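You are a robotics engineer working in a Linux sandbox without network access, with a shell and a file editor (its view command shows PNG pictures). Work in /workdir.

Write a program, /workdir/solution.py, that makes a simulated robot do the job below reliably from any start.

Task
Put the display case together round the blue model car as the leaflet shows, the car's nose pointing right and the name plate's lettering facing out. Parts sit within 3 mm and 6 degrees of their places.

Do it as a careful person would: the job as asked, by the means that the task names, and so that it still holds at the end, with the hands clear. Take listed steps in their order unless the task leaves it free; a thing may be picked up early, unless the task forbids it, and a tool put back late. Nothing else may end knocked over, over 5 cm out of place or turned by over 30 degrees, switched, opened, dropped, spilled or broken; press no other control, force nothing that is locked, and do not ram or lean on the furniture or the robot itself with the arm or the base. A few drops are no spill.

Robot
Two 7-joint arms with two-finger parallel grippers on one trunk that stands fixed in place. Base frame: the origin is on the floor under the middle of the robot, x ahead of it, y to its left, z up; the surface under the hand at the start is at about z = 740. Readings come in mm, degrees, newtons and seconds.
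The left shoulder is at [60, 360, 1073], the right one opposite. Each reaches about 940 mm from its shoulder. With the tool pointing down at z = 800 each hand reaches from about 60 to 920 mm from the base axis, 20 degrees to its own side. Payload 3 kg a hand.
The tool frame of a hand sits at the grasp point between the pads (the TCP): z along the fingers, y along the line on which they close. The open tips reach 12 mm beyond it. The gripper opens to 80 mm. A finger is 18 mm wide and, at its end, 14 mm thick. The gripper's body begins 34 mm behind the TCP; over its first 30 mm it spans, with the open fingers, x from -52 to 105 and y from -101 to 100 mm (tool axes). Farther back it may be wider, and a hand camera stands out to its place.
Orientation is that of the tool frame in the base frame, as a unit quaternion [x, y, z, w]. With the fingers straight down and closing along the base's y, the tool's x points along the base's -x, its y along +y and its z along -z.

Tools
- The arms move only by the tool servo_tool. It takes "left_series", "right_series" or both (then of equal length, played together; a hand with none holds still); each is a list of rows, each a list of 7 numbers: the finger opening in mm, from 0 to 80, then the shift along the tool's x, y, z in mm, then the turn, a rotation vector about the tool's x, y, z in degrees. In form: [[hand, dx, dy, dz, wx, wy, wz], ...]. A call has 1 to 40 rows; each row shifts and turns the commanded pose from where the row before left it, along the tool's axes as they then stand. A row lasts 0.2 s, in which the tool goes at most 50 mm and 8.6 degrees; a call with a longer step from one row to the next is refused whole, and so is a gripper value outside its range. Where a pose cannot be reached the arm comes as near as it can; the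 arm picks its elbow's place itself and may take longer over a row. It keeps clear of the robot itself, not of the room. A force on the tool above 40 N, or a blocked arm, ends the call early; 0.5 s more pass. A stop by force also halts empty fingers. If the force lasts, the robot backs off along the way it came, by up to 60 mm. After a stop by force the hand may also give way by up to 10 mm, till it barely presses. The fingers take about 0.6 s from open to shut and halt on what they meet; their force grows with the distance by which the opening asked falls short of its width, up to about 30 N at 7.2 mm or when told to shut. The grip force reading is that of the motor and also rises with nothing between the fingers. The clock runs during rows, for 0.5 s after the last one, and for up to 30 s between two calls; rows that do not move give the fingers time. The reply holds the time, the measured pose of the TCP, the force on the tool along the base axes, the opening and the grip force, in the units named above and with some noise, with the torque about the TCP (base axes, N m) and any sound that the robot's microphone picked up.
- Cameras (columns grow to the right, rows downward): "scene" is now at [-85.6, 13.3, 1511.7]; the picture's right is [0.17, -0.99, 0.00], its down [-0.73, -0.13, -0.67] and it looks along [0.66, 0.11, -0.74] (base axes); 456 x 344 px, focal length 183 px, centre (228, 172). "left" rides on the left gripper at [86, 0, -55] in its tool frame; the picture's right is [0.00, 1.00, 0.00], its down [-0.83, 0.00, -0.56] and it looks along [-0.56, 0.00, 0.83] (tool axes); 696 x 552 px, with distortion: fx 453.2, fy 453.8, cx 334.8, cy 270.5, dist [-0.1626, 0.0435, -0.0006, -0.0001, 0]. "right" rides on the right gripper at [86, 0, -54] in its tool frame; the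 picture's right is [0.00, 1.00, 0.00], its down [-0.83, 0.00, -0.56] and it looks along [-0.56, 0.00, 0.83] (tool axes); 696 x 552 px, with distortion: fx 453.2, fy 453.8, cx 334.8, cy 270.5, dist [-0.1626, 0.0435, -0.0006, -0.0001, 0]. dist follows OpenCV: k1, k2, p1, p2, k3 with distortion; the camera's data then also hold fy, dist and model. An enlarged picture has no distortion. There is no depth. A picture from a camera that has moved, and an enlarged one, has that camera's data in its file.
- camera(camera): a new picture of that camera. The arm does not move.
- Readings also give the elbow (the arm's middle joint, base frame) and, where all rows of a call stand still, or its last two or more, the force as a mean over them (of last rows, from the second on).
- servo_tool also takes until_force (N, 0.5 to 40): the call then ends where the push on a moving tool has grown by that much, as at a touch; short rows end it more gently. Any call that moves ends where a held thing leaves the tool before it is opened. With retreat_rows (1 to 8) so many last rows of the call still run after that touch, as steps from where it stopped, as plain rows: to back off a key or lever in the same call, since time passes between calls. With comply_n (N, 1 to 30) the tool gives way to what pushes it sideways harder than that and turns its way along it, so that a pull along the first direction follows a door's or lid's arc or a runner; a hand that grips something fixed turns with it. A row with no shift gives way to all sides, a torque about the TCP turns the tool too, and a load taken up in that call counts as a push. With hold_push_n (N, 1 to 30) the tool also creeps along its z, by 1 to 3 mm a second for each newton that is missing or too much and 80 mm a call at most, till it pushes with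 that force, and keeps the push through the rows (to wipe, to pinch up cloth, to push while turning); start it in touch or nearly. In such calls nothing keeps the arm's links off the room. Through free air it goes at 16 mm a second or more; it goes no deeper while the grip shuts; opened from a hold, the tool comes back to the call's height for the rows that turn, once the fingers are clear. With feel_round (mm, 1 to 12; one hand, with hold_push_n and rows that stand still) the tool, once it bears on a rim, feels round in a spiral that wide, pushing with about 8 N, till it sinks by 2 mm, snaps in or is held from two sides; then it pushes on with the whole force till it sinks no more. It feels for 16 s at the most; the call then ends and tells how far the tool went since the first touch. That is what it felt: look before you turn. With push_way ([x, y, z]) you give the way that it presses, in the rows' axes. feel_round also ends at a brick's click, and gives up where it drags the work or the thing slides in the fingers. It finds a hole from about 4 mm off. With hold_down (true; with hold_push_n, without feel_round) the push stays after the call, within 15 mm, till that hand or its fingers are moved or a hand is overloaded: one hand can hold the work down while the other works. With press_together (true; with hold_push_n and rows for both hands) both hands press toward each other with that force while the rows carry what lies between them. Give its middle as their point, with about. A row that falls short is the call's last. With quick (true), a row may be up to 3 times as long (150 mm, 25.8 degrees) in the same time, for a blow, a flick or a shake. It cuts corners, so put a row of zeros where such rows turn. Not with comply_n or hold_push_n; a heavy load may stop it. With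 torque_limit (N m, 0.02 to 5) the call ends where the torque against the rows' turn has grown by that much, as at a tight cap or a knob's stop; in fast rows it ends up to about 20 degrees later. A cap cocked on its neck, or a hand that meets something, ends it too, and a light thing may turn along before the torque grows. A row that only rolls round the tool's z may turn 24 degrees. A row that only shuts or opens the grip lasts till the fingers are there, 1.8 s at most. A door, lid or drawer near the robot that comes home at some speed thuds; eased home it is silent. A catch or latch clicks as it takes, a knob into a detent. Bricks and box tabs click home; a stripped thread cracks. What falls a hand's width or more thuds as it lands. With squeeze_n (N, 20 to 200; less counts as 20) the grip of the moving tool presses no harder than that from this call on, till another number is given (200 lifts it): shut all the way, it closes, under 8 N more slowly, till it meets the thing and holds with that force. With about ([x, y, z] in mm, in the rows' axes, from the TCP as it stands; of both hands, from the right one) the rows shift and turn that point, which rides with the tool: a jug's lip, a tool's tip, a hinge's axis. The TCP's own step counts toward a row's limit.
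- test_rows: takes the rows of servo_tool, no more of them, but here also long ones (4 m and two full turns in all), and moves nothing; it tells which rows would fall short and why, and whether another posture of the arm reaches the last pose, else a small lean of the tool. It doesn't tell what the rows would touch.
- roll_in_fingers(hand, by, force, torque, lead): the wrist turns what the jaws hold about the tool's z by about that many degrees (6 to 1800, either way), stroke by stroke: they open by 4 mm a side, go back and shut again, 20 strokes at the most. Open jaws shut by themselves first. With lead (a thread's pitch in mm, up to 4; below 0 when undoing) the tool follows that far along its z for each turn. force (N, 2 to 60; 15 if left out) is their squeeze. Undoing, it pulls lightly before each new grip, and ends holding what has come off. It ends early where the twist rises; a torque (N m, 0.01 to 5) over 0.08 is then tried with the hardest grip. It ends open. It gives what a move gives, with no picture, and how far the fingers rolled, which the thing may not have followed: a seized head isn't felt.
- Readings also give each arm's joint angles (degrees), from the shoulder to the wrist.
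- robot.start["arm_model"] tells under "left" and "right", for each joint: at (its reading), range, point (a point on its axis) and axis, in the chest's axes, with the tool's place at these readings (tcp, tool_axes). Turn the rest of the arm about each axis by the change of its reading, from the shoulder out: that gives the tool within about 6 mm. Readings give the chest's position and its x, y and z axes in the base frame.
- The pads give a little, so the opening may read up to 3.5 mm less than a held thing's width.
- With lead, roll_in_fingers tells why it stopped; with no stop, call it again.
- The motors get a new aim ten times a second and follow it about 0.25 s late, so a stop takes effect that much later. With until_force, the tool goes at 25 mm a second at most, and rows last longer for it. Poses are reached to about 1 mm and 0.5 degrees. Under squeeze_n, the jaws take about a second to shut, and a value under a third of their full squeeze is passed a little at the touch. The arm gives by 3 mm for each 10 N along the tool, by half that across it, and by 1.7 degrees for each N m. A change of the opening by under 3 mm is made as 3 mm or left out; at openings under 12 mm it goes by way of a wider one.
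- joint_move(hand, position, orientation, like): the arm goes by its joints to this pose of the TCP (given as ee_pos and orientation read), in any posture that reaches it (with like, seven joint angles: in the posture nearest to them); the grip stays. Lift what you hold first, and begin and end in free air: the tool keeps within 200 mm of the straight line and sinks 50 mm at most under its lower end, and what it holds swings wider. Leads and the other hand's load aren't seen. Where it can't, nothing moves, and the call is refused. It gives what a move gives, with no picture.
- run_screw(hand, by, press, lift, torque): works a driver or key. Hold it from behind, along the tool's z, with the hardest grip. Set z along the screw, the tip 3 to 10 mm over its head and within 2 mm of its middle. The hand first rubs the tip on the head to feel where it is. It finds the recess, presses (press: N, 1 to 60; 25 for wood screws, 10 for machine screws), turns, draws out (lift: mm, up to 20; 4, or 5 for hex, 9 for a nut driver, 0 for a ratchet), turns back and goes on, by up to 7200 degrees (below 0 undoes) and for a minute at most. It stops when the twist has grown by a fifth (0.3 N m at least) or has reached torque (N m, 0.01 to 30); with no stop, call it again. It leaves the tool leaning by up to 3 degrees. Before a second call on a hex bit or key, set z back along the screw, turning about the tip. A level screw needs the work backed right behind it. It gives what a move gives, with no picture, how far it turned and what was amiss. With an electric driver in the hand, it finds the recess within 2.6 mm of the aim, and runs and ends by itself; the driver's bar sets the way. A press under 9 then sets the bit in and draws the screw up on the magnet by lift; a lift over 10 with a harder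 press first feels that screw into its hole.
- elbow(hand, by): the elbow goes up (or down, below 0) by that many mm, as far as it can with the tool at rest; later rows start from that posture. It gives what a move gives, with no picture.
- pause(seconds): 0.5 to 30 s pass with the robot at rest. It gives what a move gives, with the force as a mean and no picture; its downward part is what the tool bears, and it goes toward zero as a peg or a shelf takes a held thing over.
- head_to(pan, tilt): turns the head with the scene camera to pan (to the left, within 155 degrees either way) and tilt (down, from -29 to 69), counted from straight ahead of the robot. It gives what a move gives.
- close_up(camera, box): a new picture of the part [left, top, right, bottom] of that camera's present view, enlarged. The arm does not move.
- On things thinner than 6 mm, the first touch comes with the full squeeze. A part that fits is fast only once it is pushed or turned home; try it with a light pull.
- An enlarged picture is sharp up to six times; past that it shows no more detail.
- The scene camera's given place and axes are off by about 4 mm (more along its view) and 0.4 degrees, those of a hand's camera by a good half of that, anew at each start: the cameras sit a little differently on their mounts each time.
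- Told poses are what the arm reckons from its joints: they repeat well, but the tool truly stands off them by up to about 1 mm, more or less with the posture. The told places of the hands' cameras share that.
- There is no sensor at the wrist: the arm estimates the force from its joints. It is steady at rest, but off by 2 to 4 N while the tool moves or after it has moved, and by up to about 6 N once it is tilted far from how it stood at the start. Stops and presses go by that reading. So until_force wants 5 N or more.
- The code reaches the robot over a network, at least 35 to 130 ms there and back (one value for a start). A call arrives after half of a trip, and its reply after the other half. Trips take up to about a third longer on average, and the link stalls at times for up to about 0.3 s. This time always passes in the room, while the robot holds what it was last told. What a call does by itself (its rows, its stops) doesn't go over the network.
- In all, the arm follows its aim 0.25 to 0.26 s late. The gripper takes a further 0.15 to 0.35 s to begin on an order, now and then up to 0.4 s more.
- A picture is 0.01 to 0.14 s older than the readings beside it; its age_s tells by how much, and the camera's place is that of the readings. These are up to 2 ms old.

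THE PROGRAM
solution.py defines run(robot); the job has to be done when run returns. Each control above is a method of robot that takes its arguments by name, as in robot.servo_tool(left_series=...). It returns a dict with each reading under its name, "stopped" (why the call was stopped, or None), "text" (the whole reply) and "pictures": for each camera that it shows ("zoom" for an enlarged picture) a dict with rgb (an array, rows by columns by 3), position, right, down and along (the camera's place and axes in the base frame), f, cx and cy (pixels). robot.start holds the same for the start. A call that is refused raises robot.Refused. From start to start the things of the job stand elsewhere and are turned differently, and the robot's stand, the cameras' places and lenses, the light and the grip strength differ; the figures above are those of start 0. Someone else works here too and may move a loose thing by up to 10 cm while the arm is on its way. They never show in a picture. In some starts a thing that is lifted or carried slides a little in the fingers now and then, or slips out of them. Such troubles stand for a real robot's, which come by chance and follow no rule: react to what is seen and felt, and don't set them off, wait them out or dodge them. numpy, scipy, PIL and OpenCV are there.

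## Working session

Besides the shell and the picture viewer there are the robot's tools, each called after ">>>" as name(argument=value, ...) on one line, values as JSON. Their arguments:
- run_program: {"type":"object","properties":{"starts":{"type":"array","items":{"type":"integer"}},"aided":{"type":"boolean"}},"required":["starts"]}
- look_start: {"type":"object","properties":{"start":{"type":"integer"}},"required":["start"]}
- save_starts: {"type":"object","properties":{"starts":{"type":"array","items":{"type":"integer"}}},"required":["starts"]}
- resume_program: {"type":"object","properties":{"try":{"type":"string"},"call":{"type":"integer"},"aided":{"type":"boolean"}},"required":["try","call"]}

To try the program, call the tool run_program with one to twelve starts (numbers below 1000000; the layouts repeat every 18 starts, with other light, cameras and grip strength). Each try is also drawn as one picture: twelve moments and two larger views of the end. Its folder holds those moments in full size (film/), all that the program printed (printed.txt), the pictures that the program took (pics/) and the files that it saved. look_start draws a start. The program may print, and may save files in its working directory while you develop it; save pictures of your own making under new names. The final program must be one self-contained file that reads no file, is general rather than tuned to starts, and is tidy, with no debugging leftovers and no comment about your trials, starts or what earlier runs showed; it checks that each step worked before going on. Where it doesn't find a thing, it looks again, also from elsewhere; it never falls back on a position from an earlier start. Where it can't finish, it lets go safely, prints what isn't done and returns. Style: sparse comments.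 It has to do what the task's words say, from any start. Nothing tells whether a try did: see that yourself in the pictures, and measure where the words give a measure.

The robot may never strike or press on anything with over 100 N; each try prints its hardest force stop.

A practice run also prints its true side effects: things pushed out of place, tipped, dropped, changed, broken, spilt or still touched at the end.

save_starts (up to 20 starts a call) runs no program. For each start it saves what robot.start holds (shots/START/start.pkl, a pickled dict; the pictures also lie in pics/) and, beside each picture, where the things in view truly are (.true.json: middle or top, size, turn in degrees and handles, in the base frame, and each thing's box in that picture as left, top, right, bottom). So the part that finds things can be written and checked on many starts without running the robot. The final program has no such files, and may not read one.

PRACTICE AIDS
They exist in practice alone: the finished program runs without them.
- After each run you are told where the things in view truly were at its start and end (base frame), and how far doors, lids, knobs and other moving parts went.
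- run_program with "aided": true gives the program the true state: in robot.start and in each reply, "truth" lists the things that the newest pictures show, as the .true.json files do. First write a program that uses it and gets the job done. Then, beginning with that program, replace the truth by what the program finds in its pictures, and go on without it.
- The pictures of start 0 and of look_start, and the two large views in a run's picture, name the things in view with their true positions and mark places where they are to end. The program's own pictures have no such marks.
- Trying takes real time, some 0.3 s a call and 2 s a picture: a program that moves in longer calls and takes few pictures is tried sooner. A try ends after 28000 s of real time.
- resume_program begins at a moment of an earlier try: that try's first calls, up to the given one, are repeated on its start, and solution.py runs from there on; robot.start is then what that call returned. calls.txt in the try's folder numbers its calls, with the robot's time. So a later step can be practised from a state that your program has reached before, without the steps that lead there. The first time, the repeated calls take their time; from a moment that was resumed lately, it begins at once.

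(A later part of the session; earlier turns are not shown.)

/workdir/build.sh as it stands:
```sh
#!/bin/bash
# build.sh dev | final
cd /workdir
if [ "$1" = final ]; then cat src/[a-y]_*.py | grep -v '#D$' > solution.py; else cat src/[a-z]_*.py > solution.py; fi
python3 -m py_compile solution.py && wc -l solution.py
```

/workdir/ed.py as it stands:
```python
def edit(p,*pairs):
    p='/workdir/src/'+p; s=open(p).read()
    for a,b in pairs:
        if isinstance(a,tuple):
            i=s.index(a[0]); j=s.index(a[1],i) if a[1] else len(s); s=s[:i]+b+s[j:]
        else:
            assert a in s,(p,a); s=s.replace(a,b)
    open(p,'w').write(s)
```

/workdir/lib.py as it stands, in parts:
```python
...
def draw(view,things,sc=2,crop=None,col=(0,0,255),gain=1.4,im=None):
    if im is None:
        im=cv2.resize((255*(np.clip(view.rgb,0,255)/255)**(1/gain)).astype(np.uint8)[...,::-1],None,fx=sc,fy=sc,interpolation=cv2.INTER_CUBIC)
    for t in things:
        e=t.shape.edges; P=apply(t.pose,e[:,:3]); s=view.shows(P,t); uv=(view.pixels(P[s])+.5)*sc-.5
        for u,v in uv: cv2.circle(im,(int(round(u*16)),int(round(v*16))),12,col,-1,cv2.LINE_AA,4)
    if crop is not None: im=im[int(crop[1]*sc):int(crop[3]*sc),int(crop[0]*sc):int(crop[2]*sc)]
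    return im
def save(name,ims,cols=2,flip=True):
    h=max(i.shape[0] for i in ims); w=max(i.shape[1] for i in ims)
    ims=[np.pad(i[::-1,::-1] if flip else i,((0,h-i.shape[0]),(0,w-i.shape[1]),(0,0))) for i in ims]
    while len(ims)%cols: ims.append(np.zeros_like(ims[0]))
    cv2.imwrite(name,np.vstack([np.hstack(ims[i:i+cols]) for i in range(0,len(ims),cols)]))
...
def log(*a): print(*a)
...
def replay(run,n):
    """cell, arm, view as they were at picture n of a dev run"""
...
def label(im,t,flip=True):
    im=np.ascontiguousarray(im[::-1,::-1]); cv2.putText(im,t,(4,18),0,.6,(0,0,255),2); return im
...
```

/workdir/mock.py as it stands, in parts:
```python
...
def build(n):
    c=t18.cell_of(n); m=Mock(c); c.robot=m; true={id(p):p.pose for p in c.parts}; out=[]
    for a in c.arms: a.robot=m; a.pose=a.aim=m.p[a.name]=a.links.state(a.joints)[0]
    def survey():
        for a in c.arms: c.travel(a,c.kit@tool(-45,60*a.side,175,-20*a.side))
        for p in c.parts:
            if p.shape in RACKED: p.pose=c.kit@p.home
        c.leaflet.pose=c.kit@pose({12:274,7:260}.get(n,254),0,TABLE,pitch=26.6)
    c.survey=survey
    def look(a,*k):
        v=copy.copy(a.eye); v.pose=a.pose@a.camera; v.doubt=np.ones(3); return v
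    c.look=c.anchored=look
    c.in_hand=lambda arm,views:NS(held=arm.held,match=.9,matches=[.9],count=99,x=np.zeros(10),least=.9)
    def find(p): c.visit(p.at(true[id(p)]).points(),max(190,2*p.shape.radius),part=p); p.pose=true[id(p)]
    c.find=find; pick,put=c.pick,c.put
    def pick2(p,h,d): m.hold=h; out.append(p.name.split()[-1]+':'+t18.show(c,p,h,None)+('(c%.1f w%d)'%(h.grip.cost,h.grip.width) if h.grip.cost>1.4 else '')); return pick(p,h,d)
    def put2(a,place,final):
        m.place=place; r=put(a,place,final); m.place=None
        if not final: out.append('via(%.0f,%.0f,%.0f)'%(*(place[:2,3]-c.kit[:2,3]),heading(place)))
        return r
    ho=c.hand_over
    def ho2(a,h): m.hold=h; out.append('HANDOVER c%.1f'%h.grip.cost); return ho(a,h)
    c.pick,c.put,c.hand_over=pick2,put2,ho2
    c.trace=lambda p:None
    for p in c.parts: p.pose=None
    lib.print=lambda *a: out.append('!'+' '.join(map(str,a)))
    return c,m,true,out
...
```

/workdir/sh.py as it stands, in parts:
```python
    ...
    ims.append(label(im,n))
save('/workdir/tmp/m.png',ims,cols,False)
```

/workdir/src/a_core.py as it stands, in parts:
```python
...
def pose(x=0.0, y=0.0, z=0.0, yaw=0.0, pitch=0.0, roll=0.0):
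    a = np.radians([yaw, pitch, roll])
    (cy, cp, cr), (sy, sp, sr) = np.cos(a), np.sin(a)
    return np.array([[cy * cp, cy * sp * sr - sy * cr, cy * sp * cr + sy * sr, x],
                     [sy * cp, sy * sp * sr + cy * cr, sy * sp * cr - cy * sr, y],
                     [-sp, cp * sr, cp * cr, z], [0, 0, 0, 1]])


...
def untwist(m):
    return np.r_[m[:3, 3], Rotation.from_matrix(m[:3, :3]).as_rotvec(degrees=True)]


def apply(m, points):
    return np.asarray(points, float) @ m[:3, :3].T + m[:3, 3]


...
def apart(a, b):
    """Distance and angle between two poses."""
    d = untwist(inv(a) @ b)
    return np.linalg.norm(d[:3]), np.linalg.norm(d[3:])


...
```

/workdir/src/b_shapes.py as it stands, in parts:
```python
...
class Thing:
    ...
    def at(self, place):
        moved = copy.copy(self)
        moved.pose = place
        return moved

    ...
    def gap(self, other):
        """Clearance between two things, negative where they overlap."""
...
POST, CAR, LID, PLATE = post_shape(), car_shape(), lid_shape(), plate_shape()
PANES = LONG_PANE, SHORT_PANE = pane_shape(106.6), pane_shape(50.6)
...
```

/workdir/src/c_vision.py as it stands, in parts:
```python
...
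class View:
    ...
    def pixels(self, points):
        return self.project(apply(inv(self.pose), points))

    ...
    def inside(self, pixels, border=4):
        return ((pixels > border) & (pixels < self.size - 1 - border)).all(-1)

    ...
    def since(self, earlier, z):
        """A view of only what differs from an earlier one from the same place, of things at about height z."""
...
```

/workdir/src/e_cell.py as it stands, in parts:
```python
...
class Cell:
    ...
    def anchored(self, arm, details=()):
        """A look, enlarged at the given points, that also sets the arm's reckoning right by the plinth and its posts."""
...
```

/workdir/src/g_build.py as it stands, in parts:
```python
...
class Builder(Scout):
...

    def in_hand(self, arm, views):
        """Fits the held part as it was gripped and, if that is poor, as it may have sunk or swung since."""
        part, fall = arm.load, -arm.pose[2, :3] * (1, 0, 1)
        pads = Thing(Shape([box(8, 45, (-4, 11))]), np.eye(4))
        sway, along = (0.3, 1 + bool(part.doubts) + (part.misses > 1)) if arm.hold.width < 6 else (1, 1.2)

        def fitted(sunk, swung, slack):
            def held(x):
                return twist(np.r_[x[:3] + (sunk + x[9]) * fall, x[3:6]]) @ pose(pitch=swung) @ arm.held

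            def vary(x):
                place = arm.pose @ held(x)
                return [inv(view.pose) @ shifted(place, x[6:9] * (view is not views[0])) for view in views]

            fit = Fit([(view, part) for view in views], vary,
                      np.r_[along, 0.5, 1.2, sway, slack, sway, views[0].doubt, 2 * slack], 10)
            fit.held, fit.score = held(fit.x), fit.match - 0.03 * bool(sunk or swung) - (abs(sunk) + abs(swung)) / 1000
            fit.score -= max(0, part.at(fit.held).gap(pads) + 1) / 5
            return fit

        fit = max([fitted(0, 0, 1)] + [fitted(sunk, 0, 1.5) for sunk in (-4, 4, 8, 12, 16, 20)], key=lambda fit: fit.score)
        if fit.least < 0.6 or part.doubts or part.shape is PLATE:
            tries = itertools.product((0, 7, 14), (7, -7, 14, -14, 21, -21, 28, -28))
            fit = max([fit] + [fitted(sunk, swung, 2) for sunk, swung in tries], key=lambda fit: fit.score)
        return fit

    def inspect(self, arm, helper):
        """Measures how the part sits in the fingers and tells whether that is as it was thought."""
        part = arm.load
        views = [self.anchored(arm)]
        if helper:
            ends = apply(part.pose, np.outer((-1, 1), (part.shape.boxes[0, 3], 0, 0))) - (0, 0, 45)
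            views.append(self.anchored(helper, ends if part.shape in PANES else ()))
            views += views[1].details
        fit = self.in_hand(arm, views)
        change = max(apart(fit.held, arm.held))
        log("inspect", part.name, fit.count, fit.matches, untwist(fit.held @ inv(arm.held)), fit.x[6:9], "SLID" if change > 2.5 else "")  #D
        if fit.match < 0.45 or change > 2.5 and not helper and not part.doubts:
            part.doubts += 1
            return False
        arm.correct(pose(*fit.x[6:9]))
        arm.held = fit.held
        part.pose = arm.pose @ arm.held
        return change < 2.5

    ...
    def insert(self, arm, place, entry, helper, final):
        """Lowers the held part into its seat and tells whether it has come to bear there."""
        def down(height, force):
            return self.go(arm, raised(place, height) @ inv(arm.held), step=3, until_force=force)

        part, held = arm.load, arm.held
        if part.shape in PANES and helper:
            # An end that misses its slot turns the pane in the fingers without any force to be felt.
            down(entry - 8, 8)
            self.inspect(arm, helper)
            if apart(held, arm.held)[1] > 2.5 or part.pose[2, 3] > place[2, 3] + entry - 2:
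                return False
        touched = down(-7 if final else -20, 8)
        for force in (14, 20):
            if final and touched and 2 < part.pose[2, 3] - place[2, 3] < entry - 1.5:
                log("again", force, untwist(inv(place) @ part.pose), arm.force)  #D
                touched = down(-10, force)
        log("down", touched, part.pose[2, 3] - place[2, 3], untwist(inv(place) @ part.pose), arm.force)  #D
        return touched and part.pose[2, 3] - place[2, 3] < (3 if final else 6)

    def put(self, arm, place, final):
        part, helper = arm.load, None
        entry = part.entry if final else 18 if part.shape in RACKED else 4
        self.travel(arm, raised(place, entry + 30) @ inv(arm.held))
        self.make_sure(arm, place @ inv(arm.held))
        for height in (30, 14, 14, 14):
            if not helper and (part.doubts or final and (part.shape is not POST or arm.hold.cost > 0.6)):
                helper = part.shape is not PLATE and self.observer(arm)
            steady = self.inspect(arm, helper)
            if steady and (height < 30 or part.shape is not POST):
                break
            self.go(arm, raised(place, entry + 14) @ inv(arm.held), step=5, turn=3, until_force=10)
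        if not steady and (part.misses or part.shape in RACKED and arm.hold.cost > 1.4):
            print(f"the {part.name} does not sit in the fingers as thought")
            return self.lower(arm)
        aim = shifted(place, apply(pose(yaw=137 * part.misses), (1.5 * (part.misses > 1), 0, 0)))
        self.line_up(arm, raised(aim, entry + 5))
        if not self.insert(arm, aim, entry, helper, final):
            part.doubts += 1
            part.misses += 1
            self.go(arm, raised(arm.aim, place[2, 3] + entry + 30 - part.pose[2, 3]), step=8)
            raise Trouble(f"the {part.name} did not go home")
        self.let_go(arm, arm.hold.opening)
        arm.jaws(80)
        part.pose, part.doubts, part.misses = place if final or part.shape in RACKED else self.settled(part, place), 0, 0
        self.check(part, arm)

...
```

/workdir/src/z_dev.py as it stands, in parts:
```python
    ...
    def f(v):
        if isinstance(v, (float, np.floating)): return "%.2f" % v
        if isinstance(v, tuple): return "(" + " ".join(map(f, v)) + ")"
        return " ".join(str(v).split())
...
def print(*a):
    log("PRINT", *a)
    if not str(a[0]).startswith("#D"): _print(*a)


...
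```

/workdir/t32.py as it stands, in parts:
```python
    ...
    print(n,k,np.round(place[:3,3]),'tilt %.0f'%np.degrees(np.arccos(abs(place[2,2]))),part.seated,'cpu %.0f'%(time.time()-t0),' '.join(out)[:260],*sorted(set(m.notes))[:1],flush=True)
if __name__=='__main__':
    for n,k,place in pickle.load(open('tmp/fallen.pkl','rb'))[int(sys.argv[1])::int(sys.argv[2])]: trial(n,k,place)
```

```bash
cd /workdir && grep -v -E "anchor|follow|joint_move|hover" runs/048_start41/log.txt | cut -c1-170 | head -50
```

```text
 449 #0 plan long pane left 0.70 7.60 [ 606.44 -46.23 793.62 -14.17 -22.75 -0. -149.63] [ 52.03 21.01 39.51 -27.65 -21.56 5.38]
 473 #4 pick long pane left 58 [0.73] [-1.26 0.3 0.11 0.12 0.26 -0.01]
 475 #5 pick long pane left 116 [0.72 0.77] [ 0.02 -0.11 0.17 -0.06 0.34 -0.2 ]
 481 #5 grip 3.20 [-0.53 -1.17 -1.96 0.2 0.28 0.78]
 494 #9 inspect long pane 104 [0.7 0.4 0.21 0.89] [-4.47 1.15 5.59 0.06 7.44 0.02] [ 0.27 -0.29 0.34] SLID
 498 #13 inspect long pane 87 [0.68 0.62 0.52 0.91] [ 0.86 -0.01 0.08 -0.11 -0.08 -0.01] [0.15 0.11 0.28] 
 507 #17 inspect long pane 77 [0.83 0.53 0.49 0.62] [-2.54 -0.1 5.83 -0.01 -5.2 -0.09] [ 0.03 -0.13 -0.07] SLID
 512 #17 PRINT the long pane did not go home
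 520 #21 inspect long pane 84 [0.73 0.52 0.8 0.97] [ 1.71 -0.15 -4.84 -0.05 5.07 0.04] [ 0.18 -0.05 0.5 ] SLID
 524 #25 inspect long pane 78 [0.71 0.68 0.92 0.92] [-0.14 0.67 -0.87 -0.04 -0.06 -0.02] [ 0.15 -0.06 0.32] 
 533 #29 inspect long pane 76 [0.83 0.63 0.58 0.46] [-1.55 -0.47 6.48 0.03 -4.99 -0.08] [-0.05 0.01 -0.09] SLID
 537 #29 PRINT the long pane did not go home
 545 #33 inspect long pane 84 [0.74 0.58 0.91 0.94] [ 0.79 0.04 -5.81 -0.08 4.7 0.07] [ 0.21 -0.13 0.52] SLID
 549 #37 inspect long pane 77 [0.73 0.68 0.94 0.87] [ 0.48 0.08 0.02 0.02 0.24 -0.03] [0.05 0.02 0.16] 
 557 #41 inspect long pane 91 [0.7 0.54 0.39 0.93] [ 0.19 -0.18 -0.3 0.07 -0.44 0.01] [0.07 0. 0.24] 
 560 #41 again 14 [ 0.63 0.23 66.68 0.02 -0.7 -0.05] [0.5 1. 2. ]
 562 #41 again 20 [-0.54 0.4 64.94 -0.01 -0.38 -0.21] [-0.5 0.1 -0.2]
 564 #41 down True 62.15 [ 0.41 0.34 62.15 -0.02 -0.46 0.28] [ 0.4 -0.7 1.6]
 565 #41 PRINT the long pane did not go home
 573 #45 inspect long pane 87 [0.75 0.72 0.93 0.85] [-0.81 0.16 0.44 0.01 -8.61 0.1 ] [ 0.06 -0.01 0.24] SLID
 577 #49 inspect long pane 96 [0.75 0.42 0.18 0.88] [ 0.81 -0.19 0.08 0.03 -0.01 -0.11] [0.06 0.05 0.2 ] 
 586 #53 inspect long pane 98 [0.79 0.39 0.15 0.97] [-1.52 0.14 -0.48 -0.07 0.03 0.08] [ 0.04 -0.04 0. ] 
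 594 #53 down True -0.66 [ 1.53 -0. -0.66 0.17 0.03 -0.07] [ 0. -3.5 1.6]
 599 #54 check 34 0.92 [ 0.13 0. -0.26 0.11 0.05 -0.17] 0.29
 599 #54 PRINT Stopped: end
 607 #54 PRINT Not done: short pane, short pane, lid, name plate
 607 #54 END elbow -366.00 cpu 23.86
```

```bash
cd /workdir && cat > ih2.py <<'E'
from lib import *
import lib
# ih2.py RUN n(own view) : in-hand fit overlay (red = before, green = after)
def views_of(run,n):
    c,arm=replay(run,n); v=c.anchored(arm); part=arm.load
    c2,h=replay(run,n+1); c2.parts[c.parts.index(part)].pose=part.pose=arm.pose@arm.held
    ends=apply(part.pose,np.outer((-1,1),(part.shape.boxes[0,3],0,0)))-(0,0,45)
    w=c2.anchored(h,ends if part.shape in PANES else ())
    for x in [w]+w.details: x.blockers=v.blockers
    return c,arm,[v,w]+w.details
if __name__=='__main__':
  ims=[]; lib.log=lambda *a:0
  for n in sys.argv[2:]:
    c,arm,views=views_of(sys.argv[1],int(n)); f=c.in_hand(arm,views); part=arm.load
    print(n,f.matches,untwist(f.held@inv(arm.held)))
    for v in views:
        im=draw(v,[part.at(arm.pose@arm.held)],.7,gain=1.2); im=draw(v,[part.at(arm.pose@f.held)],.7,col=(0,255,0),im=im); ims.append(label(im,n))
  save('tmp/m.png',ims,4,False)
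E
python ih2.py 048_start41 10 14 38
```

```text
Traceback (most recent call last):
  File "/workdir/ih2.py", line 14, in <module>
    c,arm,views=views_of(sys.argv[1],int(n)); f=c.in_hand(arm,views); part=arm.load
                                                ~~~~~~~~~^^^^^^^^^^^
  File "/workdir/src/g_build.py", line 346, in in_hand
    sway, along = (0.3, 1 + bool(part.doubts) + (part.misses > 1)) if arm.hold.width < 6 else (1, 1.2)
                                                                      ^^^^^^^^
AttributeError: 'Arm' object has no attribute 'hold'. Did you mean: 'held'?
```

View /workdir/tmp/m.png

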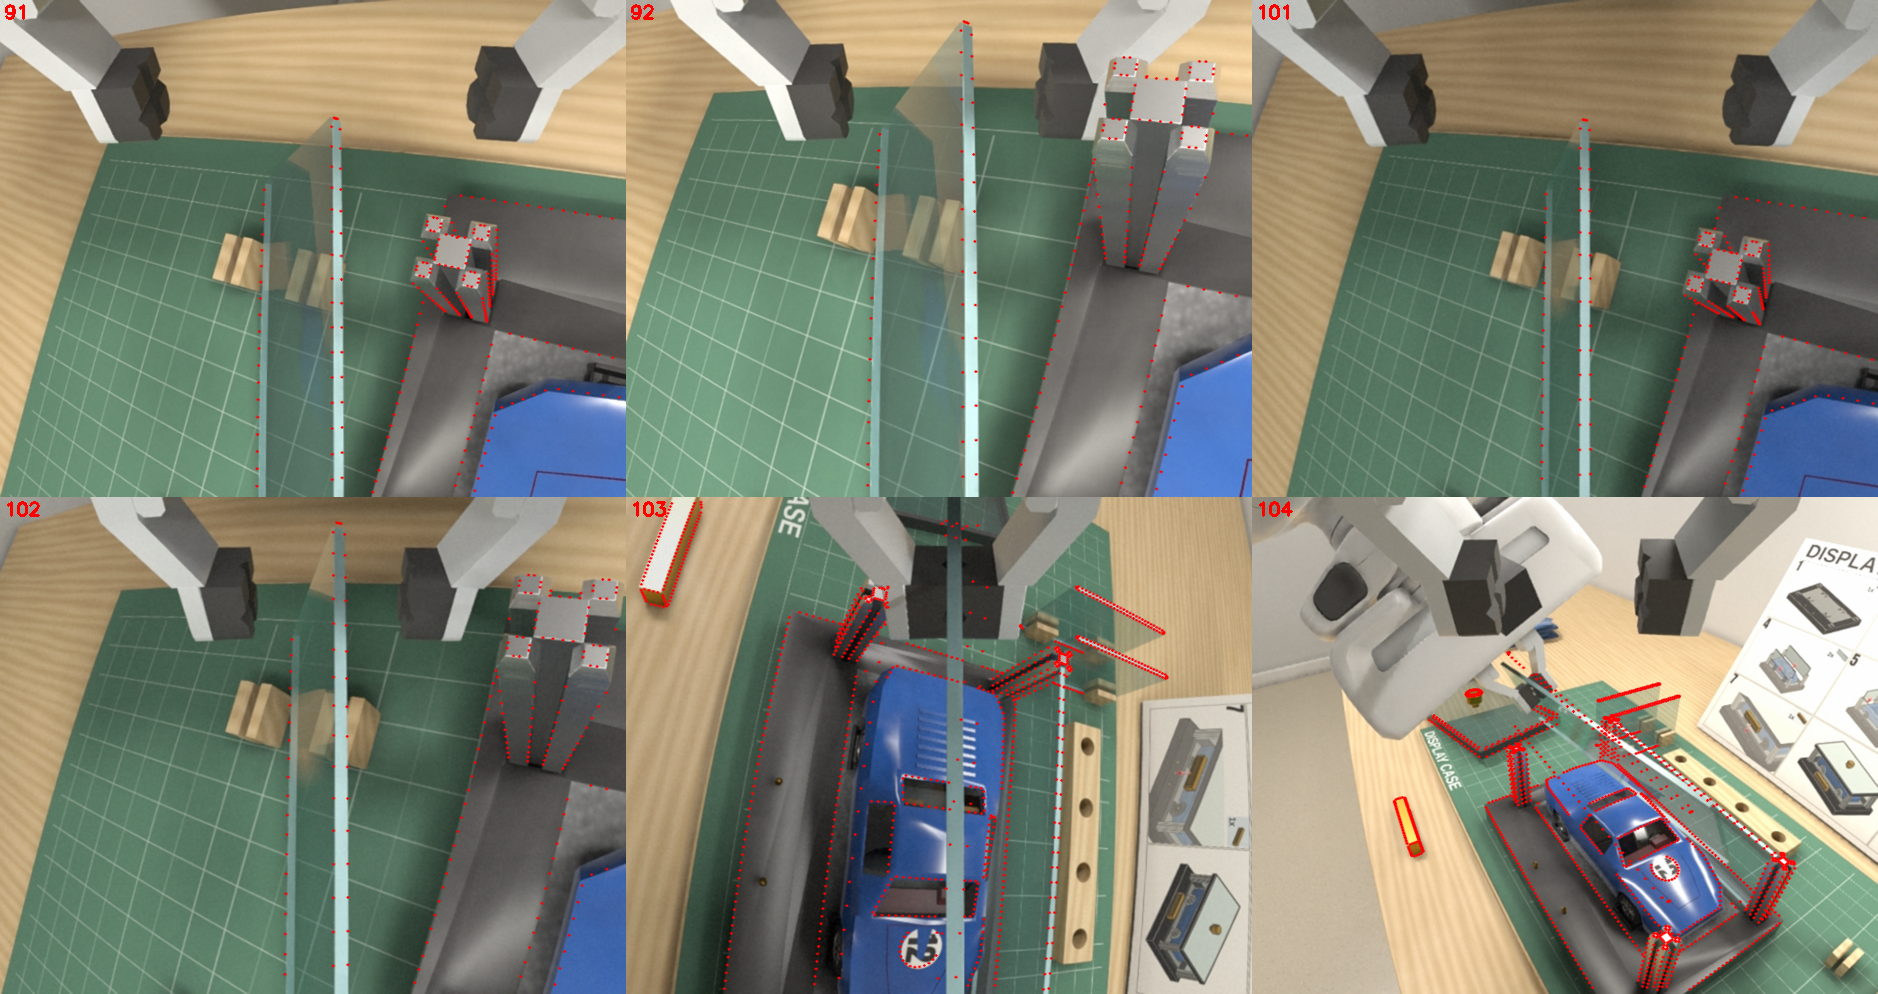

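```bash
cd /workdir && sed -i "s/c,arm=replay(run,n); v=c.anchored(arm); part=arm.load/c,arm=replay(run,n); v=c.anchored(arm); part=arm.load; arm.hold=part.shape.grips[0]; part.doubts=1/" ih2.py && python ih2.py 048_start41 10 14 38
```

```text
10 [0.68 0.62 0.52 0.91] [ 0.86 -0.01  0.08 -0.11 -0.08 -0.01]
14 [0.83 0.53 0.49 0.62] [-2.54 -0.1   5.83 -0.01 -5.2  -0.09]
38 [0.69 0.54 0.39 0.93] [ 0.16 -0.2  -0.31  0.06 -0.46  0.02]
```

View /workdir/tmp/m.png

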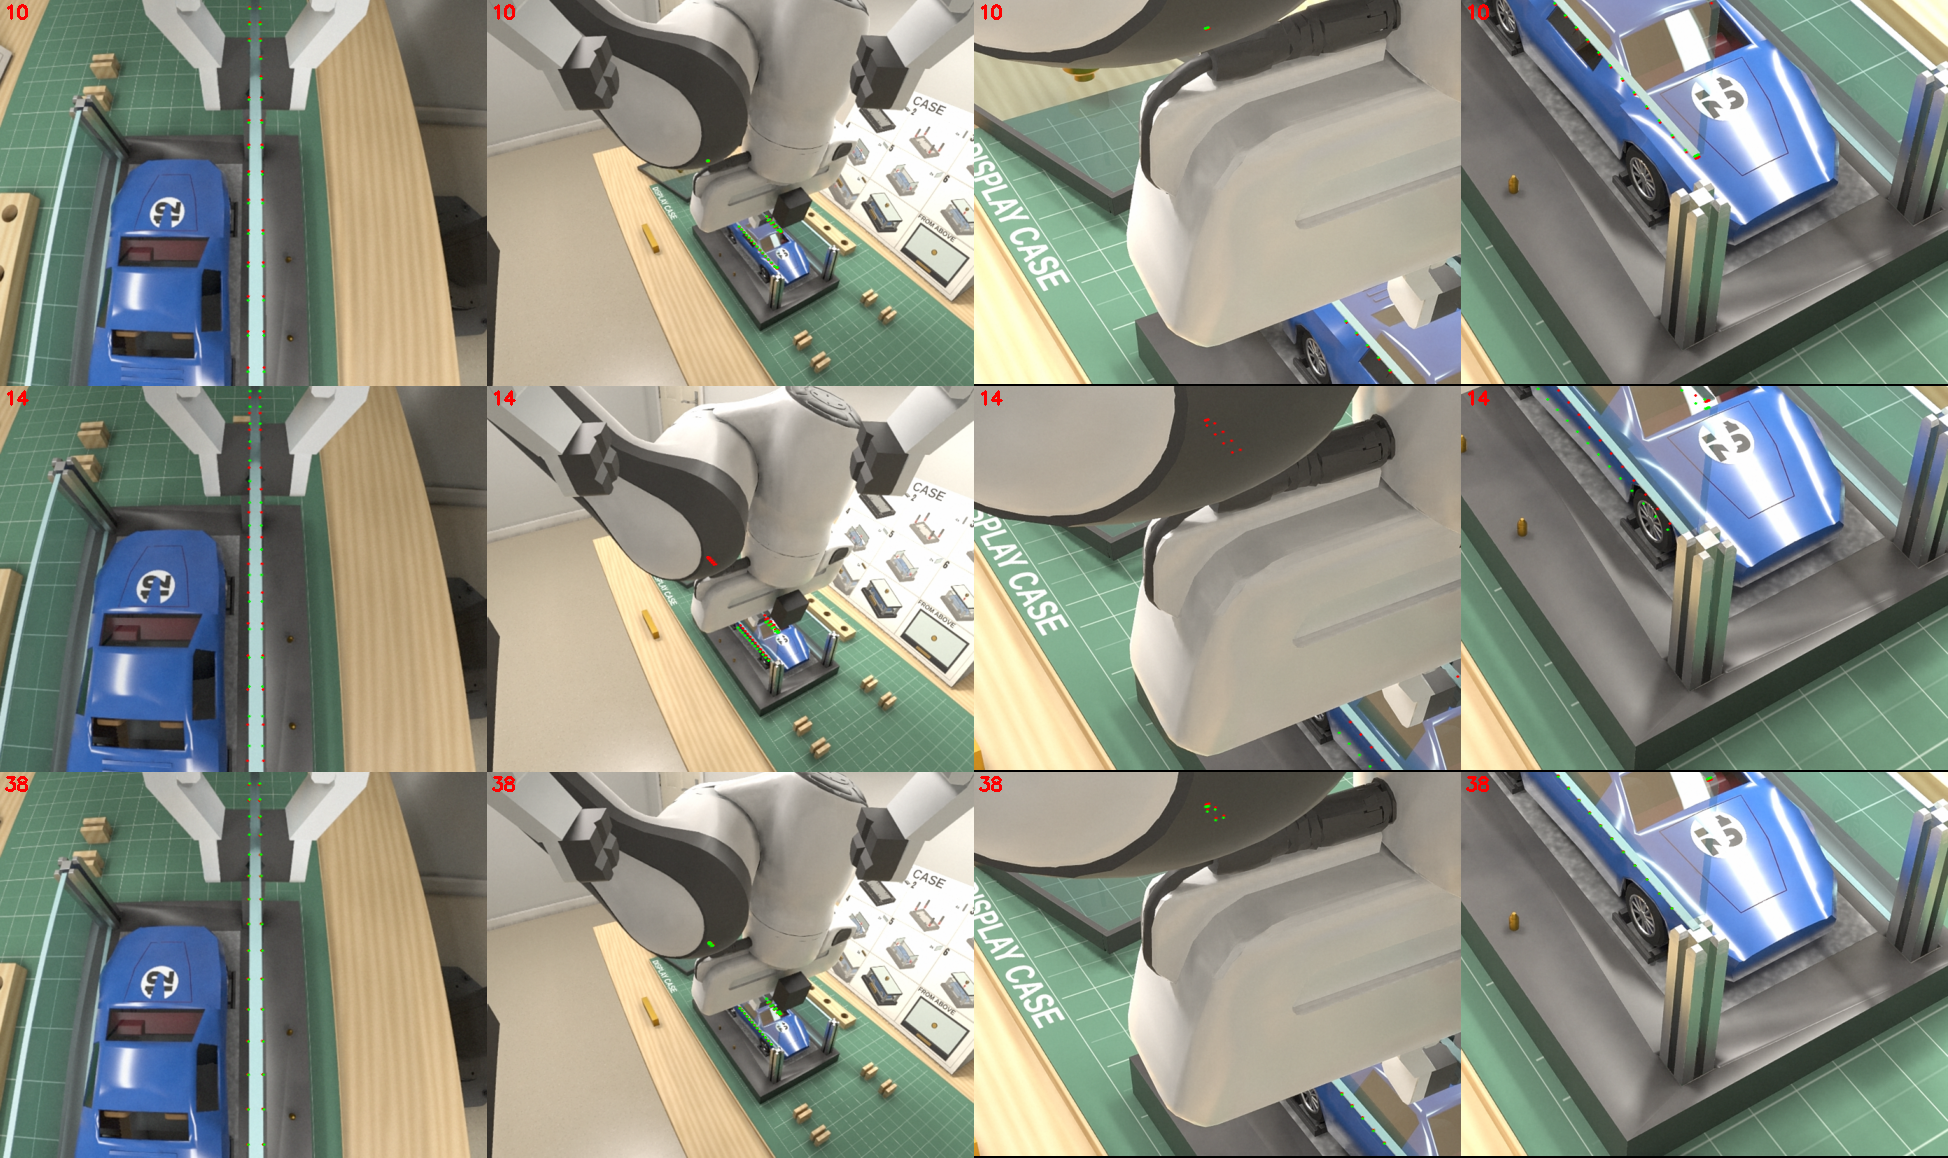

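```bash
cd /workdir && cat > tmp/q.py <<'E'
from ih2 import *
lib.log=lambda *a:0
ims=[]
for run,n in (('048_start41',14),('048_start41',26),('048_start41',38),('048_start41',50),('047_start38',38),('047_start38',64)):
    c,arm,views=views_of(run,n); part=arm.load; posts=[p for p in c.parts[:4] if part.gap(p)<3]
    for v in views[2:] if run[:3]=='047' else views[3:]:
      for p in posts:
        top=apply(p.pose,(0,0,40)); px=v.pixels(top)
        if v.inside(px,20) and (v is views[3] or run[:3]=='047'):
            r=int(14*v.focal[0]/np.linalg.norm(top-v.pose[:3,3])); sc=230/r
            im=draw(v,[p,part.at(arm.pose@arm.held)],sc,crop=[max(px[0]-r,0),max(px[1]-r,0),px[0]+r,px[1]+r],gain=1.2); ims.append(label(im,str(n)))
save('tmp/m.png',ims,4,False)
E
python tmp/q.py
```

```text
(no output)
```

View /workdir/tmp/m.png

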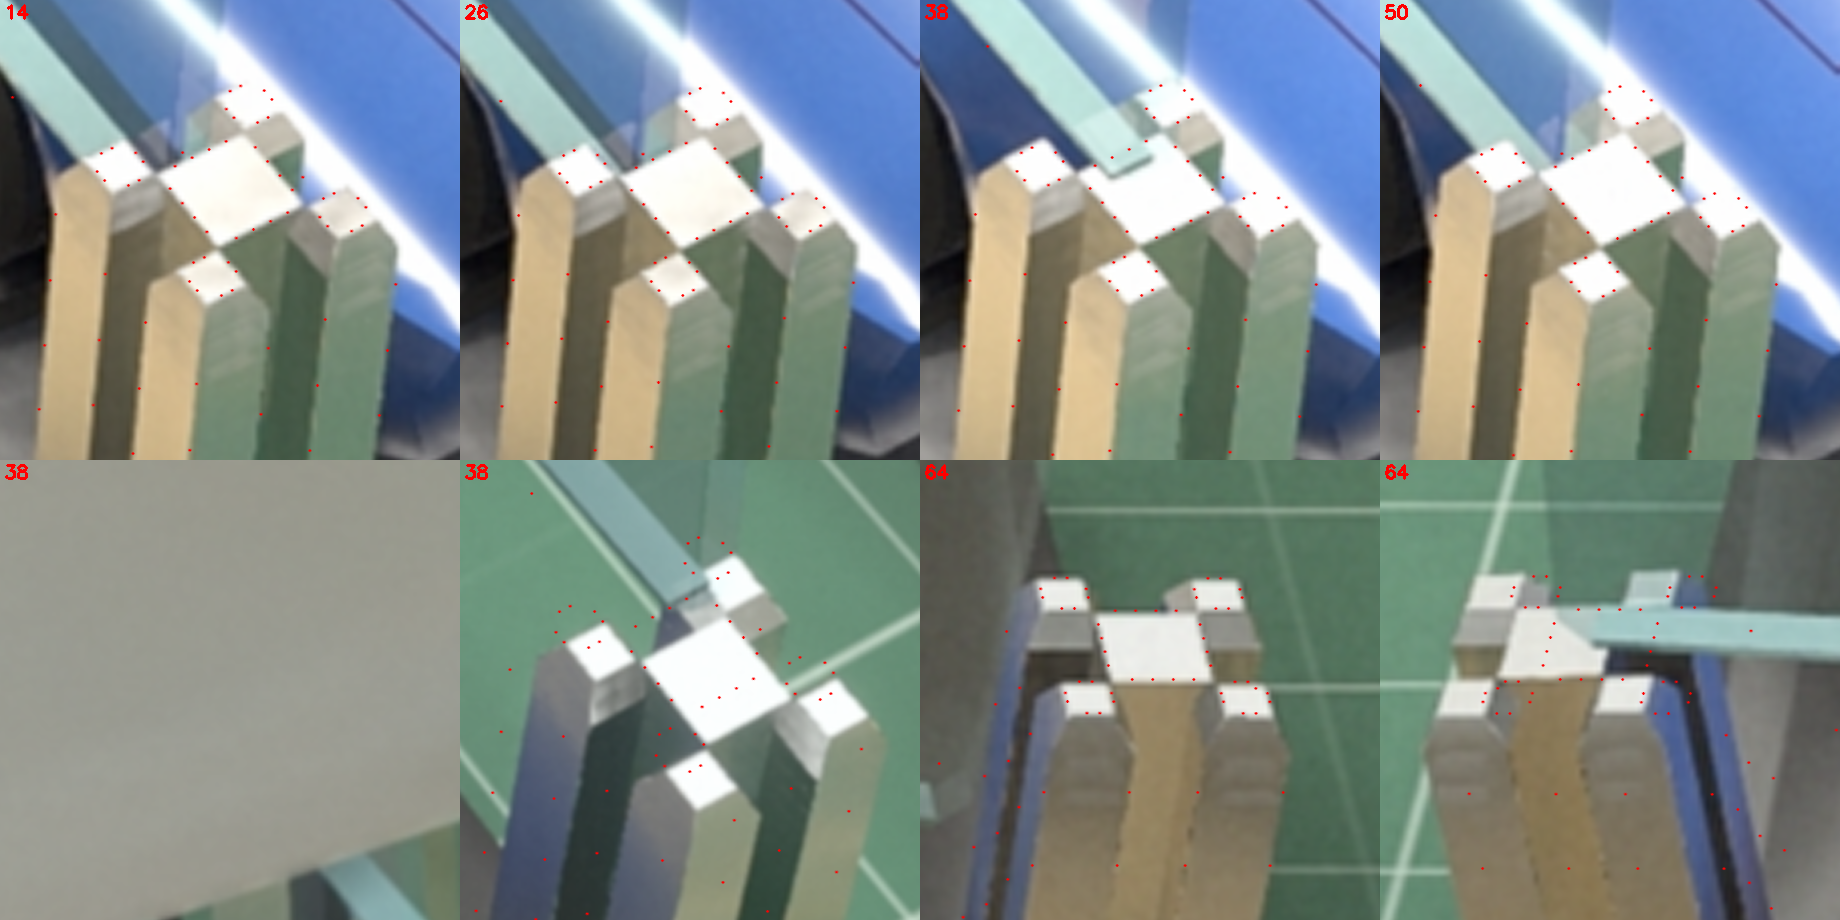

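```bash
cd /workdir && cat > tmp/e1.py <<'E'
from ed import edit
edit('g_build.py',
('''    def in_hand(self, arm, views):
        """Fits the held part as it was gripped and, if that is poor, as it may have sunk or swung since."""
''','''    def in_hand(self, arm, views, pushed):
        """Fits the held part as it was gripped and as it may have swung or, unless pushed from below, sunk since."""
'''),
('''        fit = max([fitted(0, 0, 1)] + [fitted(sunk, 0, 1.5) for sunk in (-4, 4, 8, 12, 16, 20)], key=lambda fit: fit.score)
        if fit.least < 0.6 or part.doubts or part.shape is PLATE:
            tries = itertools.product((0, 7, 14), (7, -7, 14, -14, 21, -21, 28, -28))
            fit = max([fit] + [fitted(sunk, swung, 2) for sunk, swung in tries], key=lambda fit: fit.score)
        return fit

    def inspect(self, arm, helper):
''','''        def best(fit, sinks, swings, slack):
            return max([fit] + [fitted(*way, slack) for way in itertools.product(sinks, swings)], key=lambda fit: fit.score)

        if pushed:
            return best(fitted(0, 0, 1), (0,), (3, -3, 6, -6, 9, -9, 13, -13), 1)
        fit = best(fitted(0, 0, 1), (-4, 4, 8, 12, 16, 20), (0,), 1.5)
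        if fit.least < 0.6 or part.doubts or part.shape is PLATE:
            fit = best(fit, (0, 7, 14), (7, -7, 14, -14, 21, -21, 28, -28), 2)
        return fit

    def inspect(self, arm, helper, pushed=False):
'''),
("fit = self.in_hand(arm, views)","fit = self.in_hand(arm, views, pushed)"),
('''            down(entry - 8, 8)
            self.inspect(arm, helper)
            if apart(held, arm.held)[1] > 2.5 or part.pose[2, 3] > place[2, 3] + entry - 2:
''','''            down(entry - 12, 8)
            self.inspect(arm, helper, pushed=True)
            if apart(held, arm.held)[1] > 2 or part.pose[2, 3] > place[2, 3] + entry - 6:
'''),
("2 < part.pose[2, 3] - place[2, 3] < entry - 1.5:","2 < part.pose[2, 3] - place[2, 3] < min(entry - 1.5, 20):"),
("(1.5 * (part.misses > 1), 0, 0)","(1.1 * (part.misses > 1), 0, 0)"),
)
E
python tmp/e1.py; sed -i 's/c.in_hand=lambda arm,views:/c.in_hand=lambda arm,views,pushed=0:/' mock.py; sed -i 's/f=c.in_hand(arm,views)/f=c.in_hand(arm,views,bool(os.environ.get("PUSH")))/' ih2.py; PUSH=1 python ih2.py 048_start41 14 26 38 50;  PUSH=1 python ih2.py 047_start38 38 50 64 72 86 94 108 116
```

```text
14 [0.68 0.55 0.28 0.93] [-2.69 -0.   -1.21  0.07  0.05 -0.08]
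26 [0.69 0.56 0.31 0.85] [-1.78 -0.34 -0.63  0.18  0.07 -0.07]
38 [0.73 0.62 0.38 0.9 ] [-0.19 -0.28 -0.5  -0.01 -1.09  0.1 ]
50 [0.76 0.36 0.1  0.98] [0.03 0.14 0.26 0.01 0.23 0.1 ]
38 [0.88 0.58 0.69 0.76] [-0.01 -0.15  0.7   0.07 -1.87 -0.21]
50 [0.83 0.7  0.85 0.67] [-0.97  0.06 -0.2   0.    0.46 -0.14]
64 [0.62 0.75 0.78 0.69] [-0.17 -0.26  0.25  0.06 -2.83  0.19]
72 [0.58 0.78 0.84 0.83] [-0.19 -0.   -0.54  0.07  0.09  0.01]
86 [0.78 0.64 0.66 0.74] [-0.64  0.17 -0.04 -0.    0.08 -0.02]
94 [0.77 0.73 0.87 0.86] [-0.29 -0.38  0.22  0.   -0.14  0.  ]
108 [0.75 0.66 0.74 0.62] [-0.16  0.41 -0.62 -0.04 -1.63  0.06]
116 [0.82 0.58 0.46 0.72] [-1.15  0.35 -0.02 -0.15 -0.89 -0.05]
```

```bash
cd /workdir && cat > tmp/e1.py <<'E'
from ed import edit
edit('g_build.py',
('''    def in_hand(self, arm, views, pushed):
''','''    def views_of_load(self, arm, helper):
        part, views = arm.load, [self.anchored(arm)]
        if helper:
            ends = apply(part.pose, np.outer((-1, 1), (part.shape.boxes[0, 3], 0, 0))) - (0, 0, 45)
            views.append(self.anchored(helper, ends if part.shape in PANES else ()))
            views += views[1].details
        return views

    def in_hand(self, arm, views, pushed=False):
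'''),
(('    def inspect(self, arm, helper, pushed=False):','        change = max('),'''    def inspect(self, arm, helper):
        """Measures how the part sits in the fingers and tells whether that is as it was thought."""
        part, fit = arm.load, self.in_hand(arm, self.views_of_load(arm, helper))
'''),
('''        part, held = arm.load, arm.held
''','''        part = arm.load
'''),
('''            self.inspect(arm, helper, pushed=True)
            if apart(held, arm.held)[1] > 2 or part.pose[2, 3] > place[2, 3] + entry - 6:
                return False
''','''            fit = self.in_hand(arm, self.views_of_load(arm, helper), pushed=True)
            log("entered", part.name, part.pose[2, 3] - place[2, 3], fit.matches, untwist(fit.held @ inv(arm.held)))  #D
            if apart(fit.held, arm.held)[1] > 1.6 and fit.match > 0.45 or part.pose[2, 3] > place[2, 3] + entry - 6:
                return False
'''),
)
E
python tmp/e1.py; sed -i 's/c.in_hand=lambda arm,views,pushed=0:/c.in_hand=lambda arm,views,pushed=0:/' mock.py; timeout 300 python mock.py 5 | cut -c1-300; ./build.sh dev
```

```text
5 [657. 115.] cpu 15 sim 582 elbow 162 True plate:L0 via(-160,160,-90) post:L-0/22 post:L-0/22 post:L0/30 post:L0/22 car:R-54/5 pane:L-0 pane:R0/8 pane:L0/22 pane:L-0/15 lid:L13/4 plate:R0/23e(c4.1 w76)
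2026 solution.py
```

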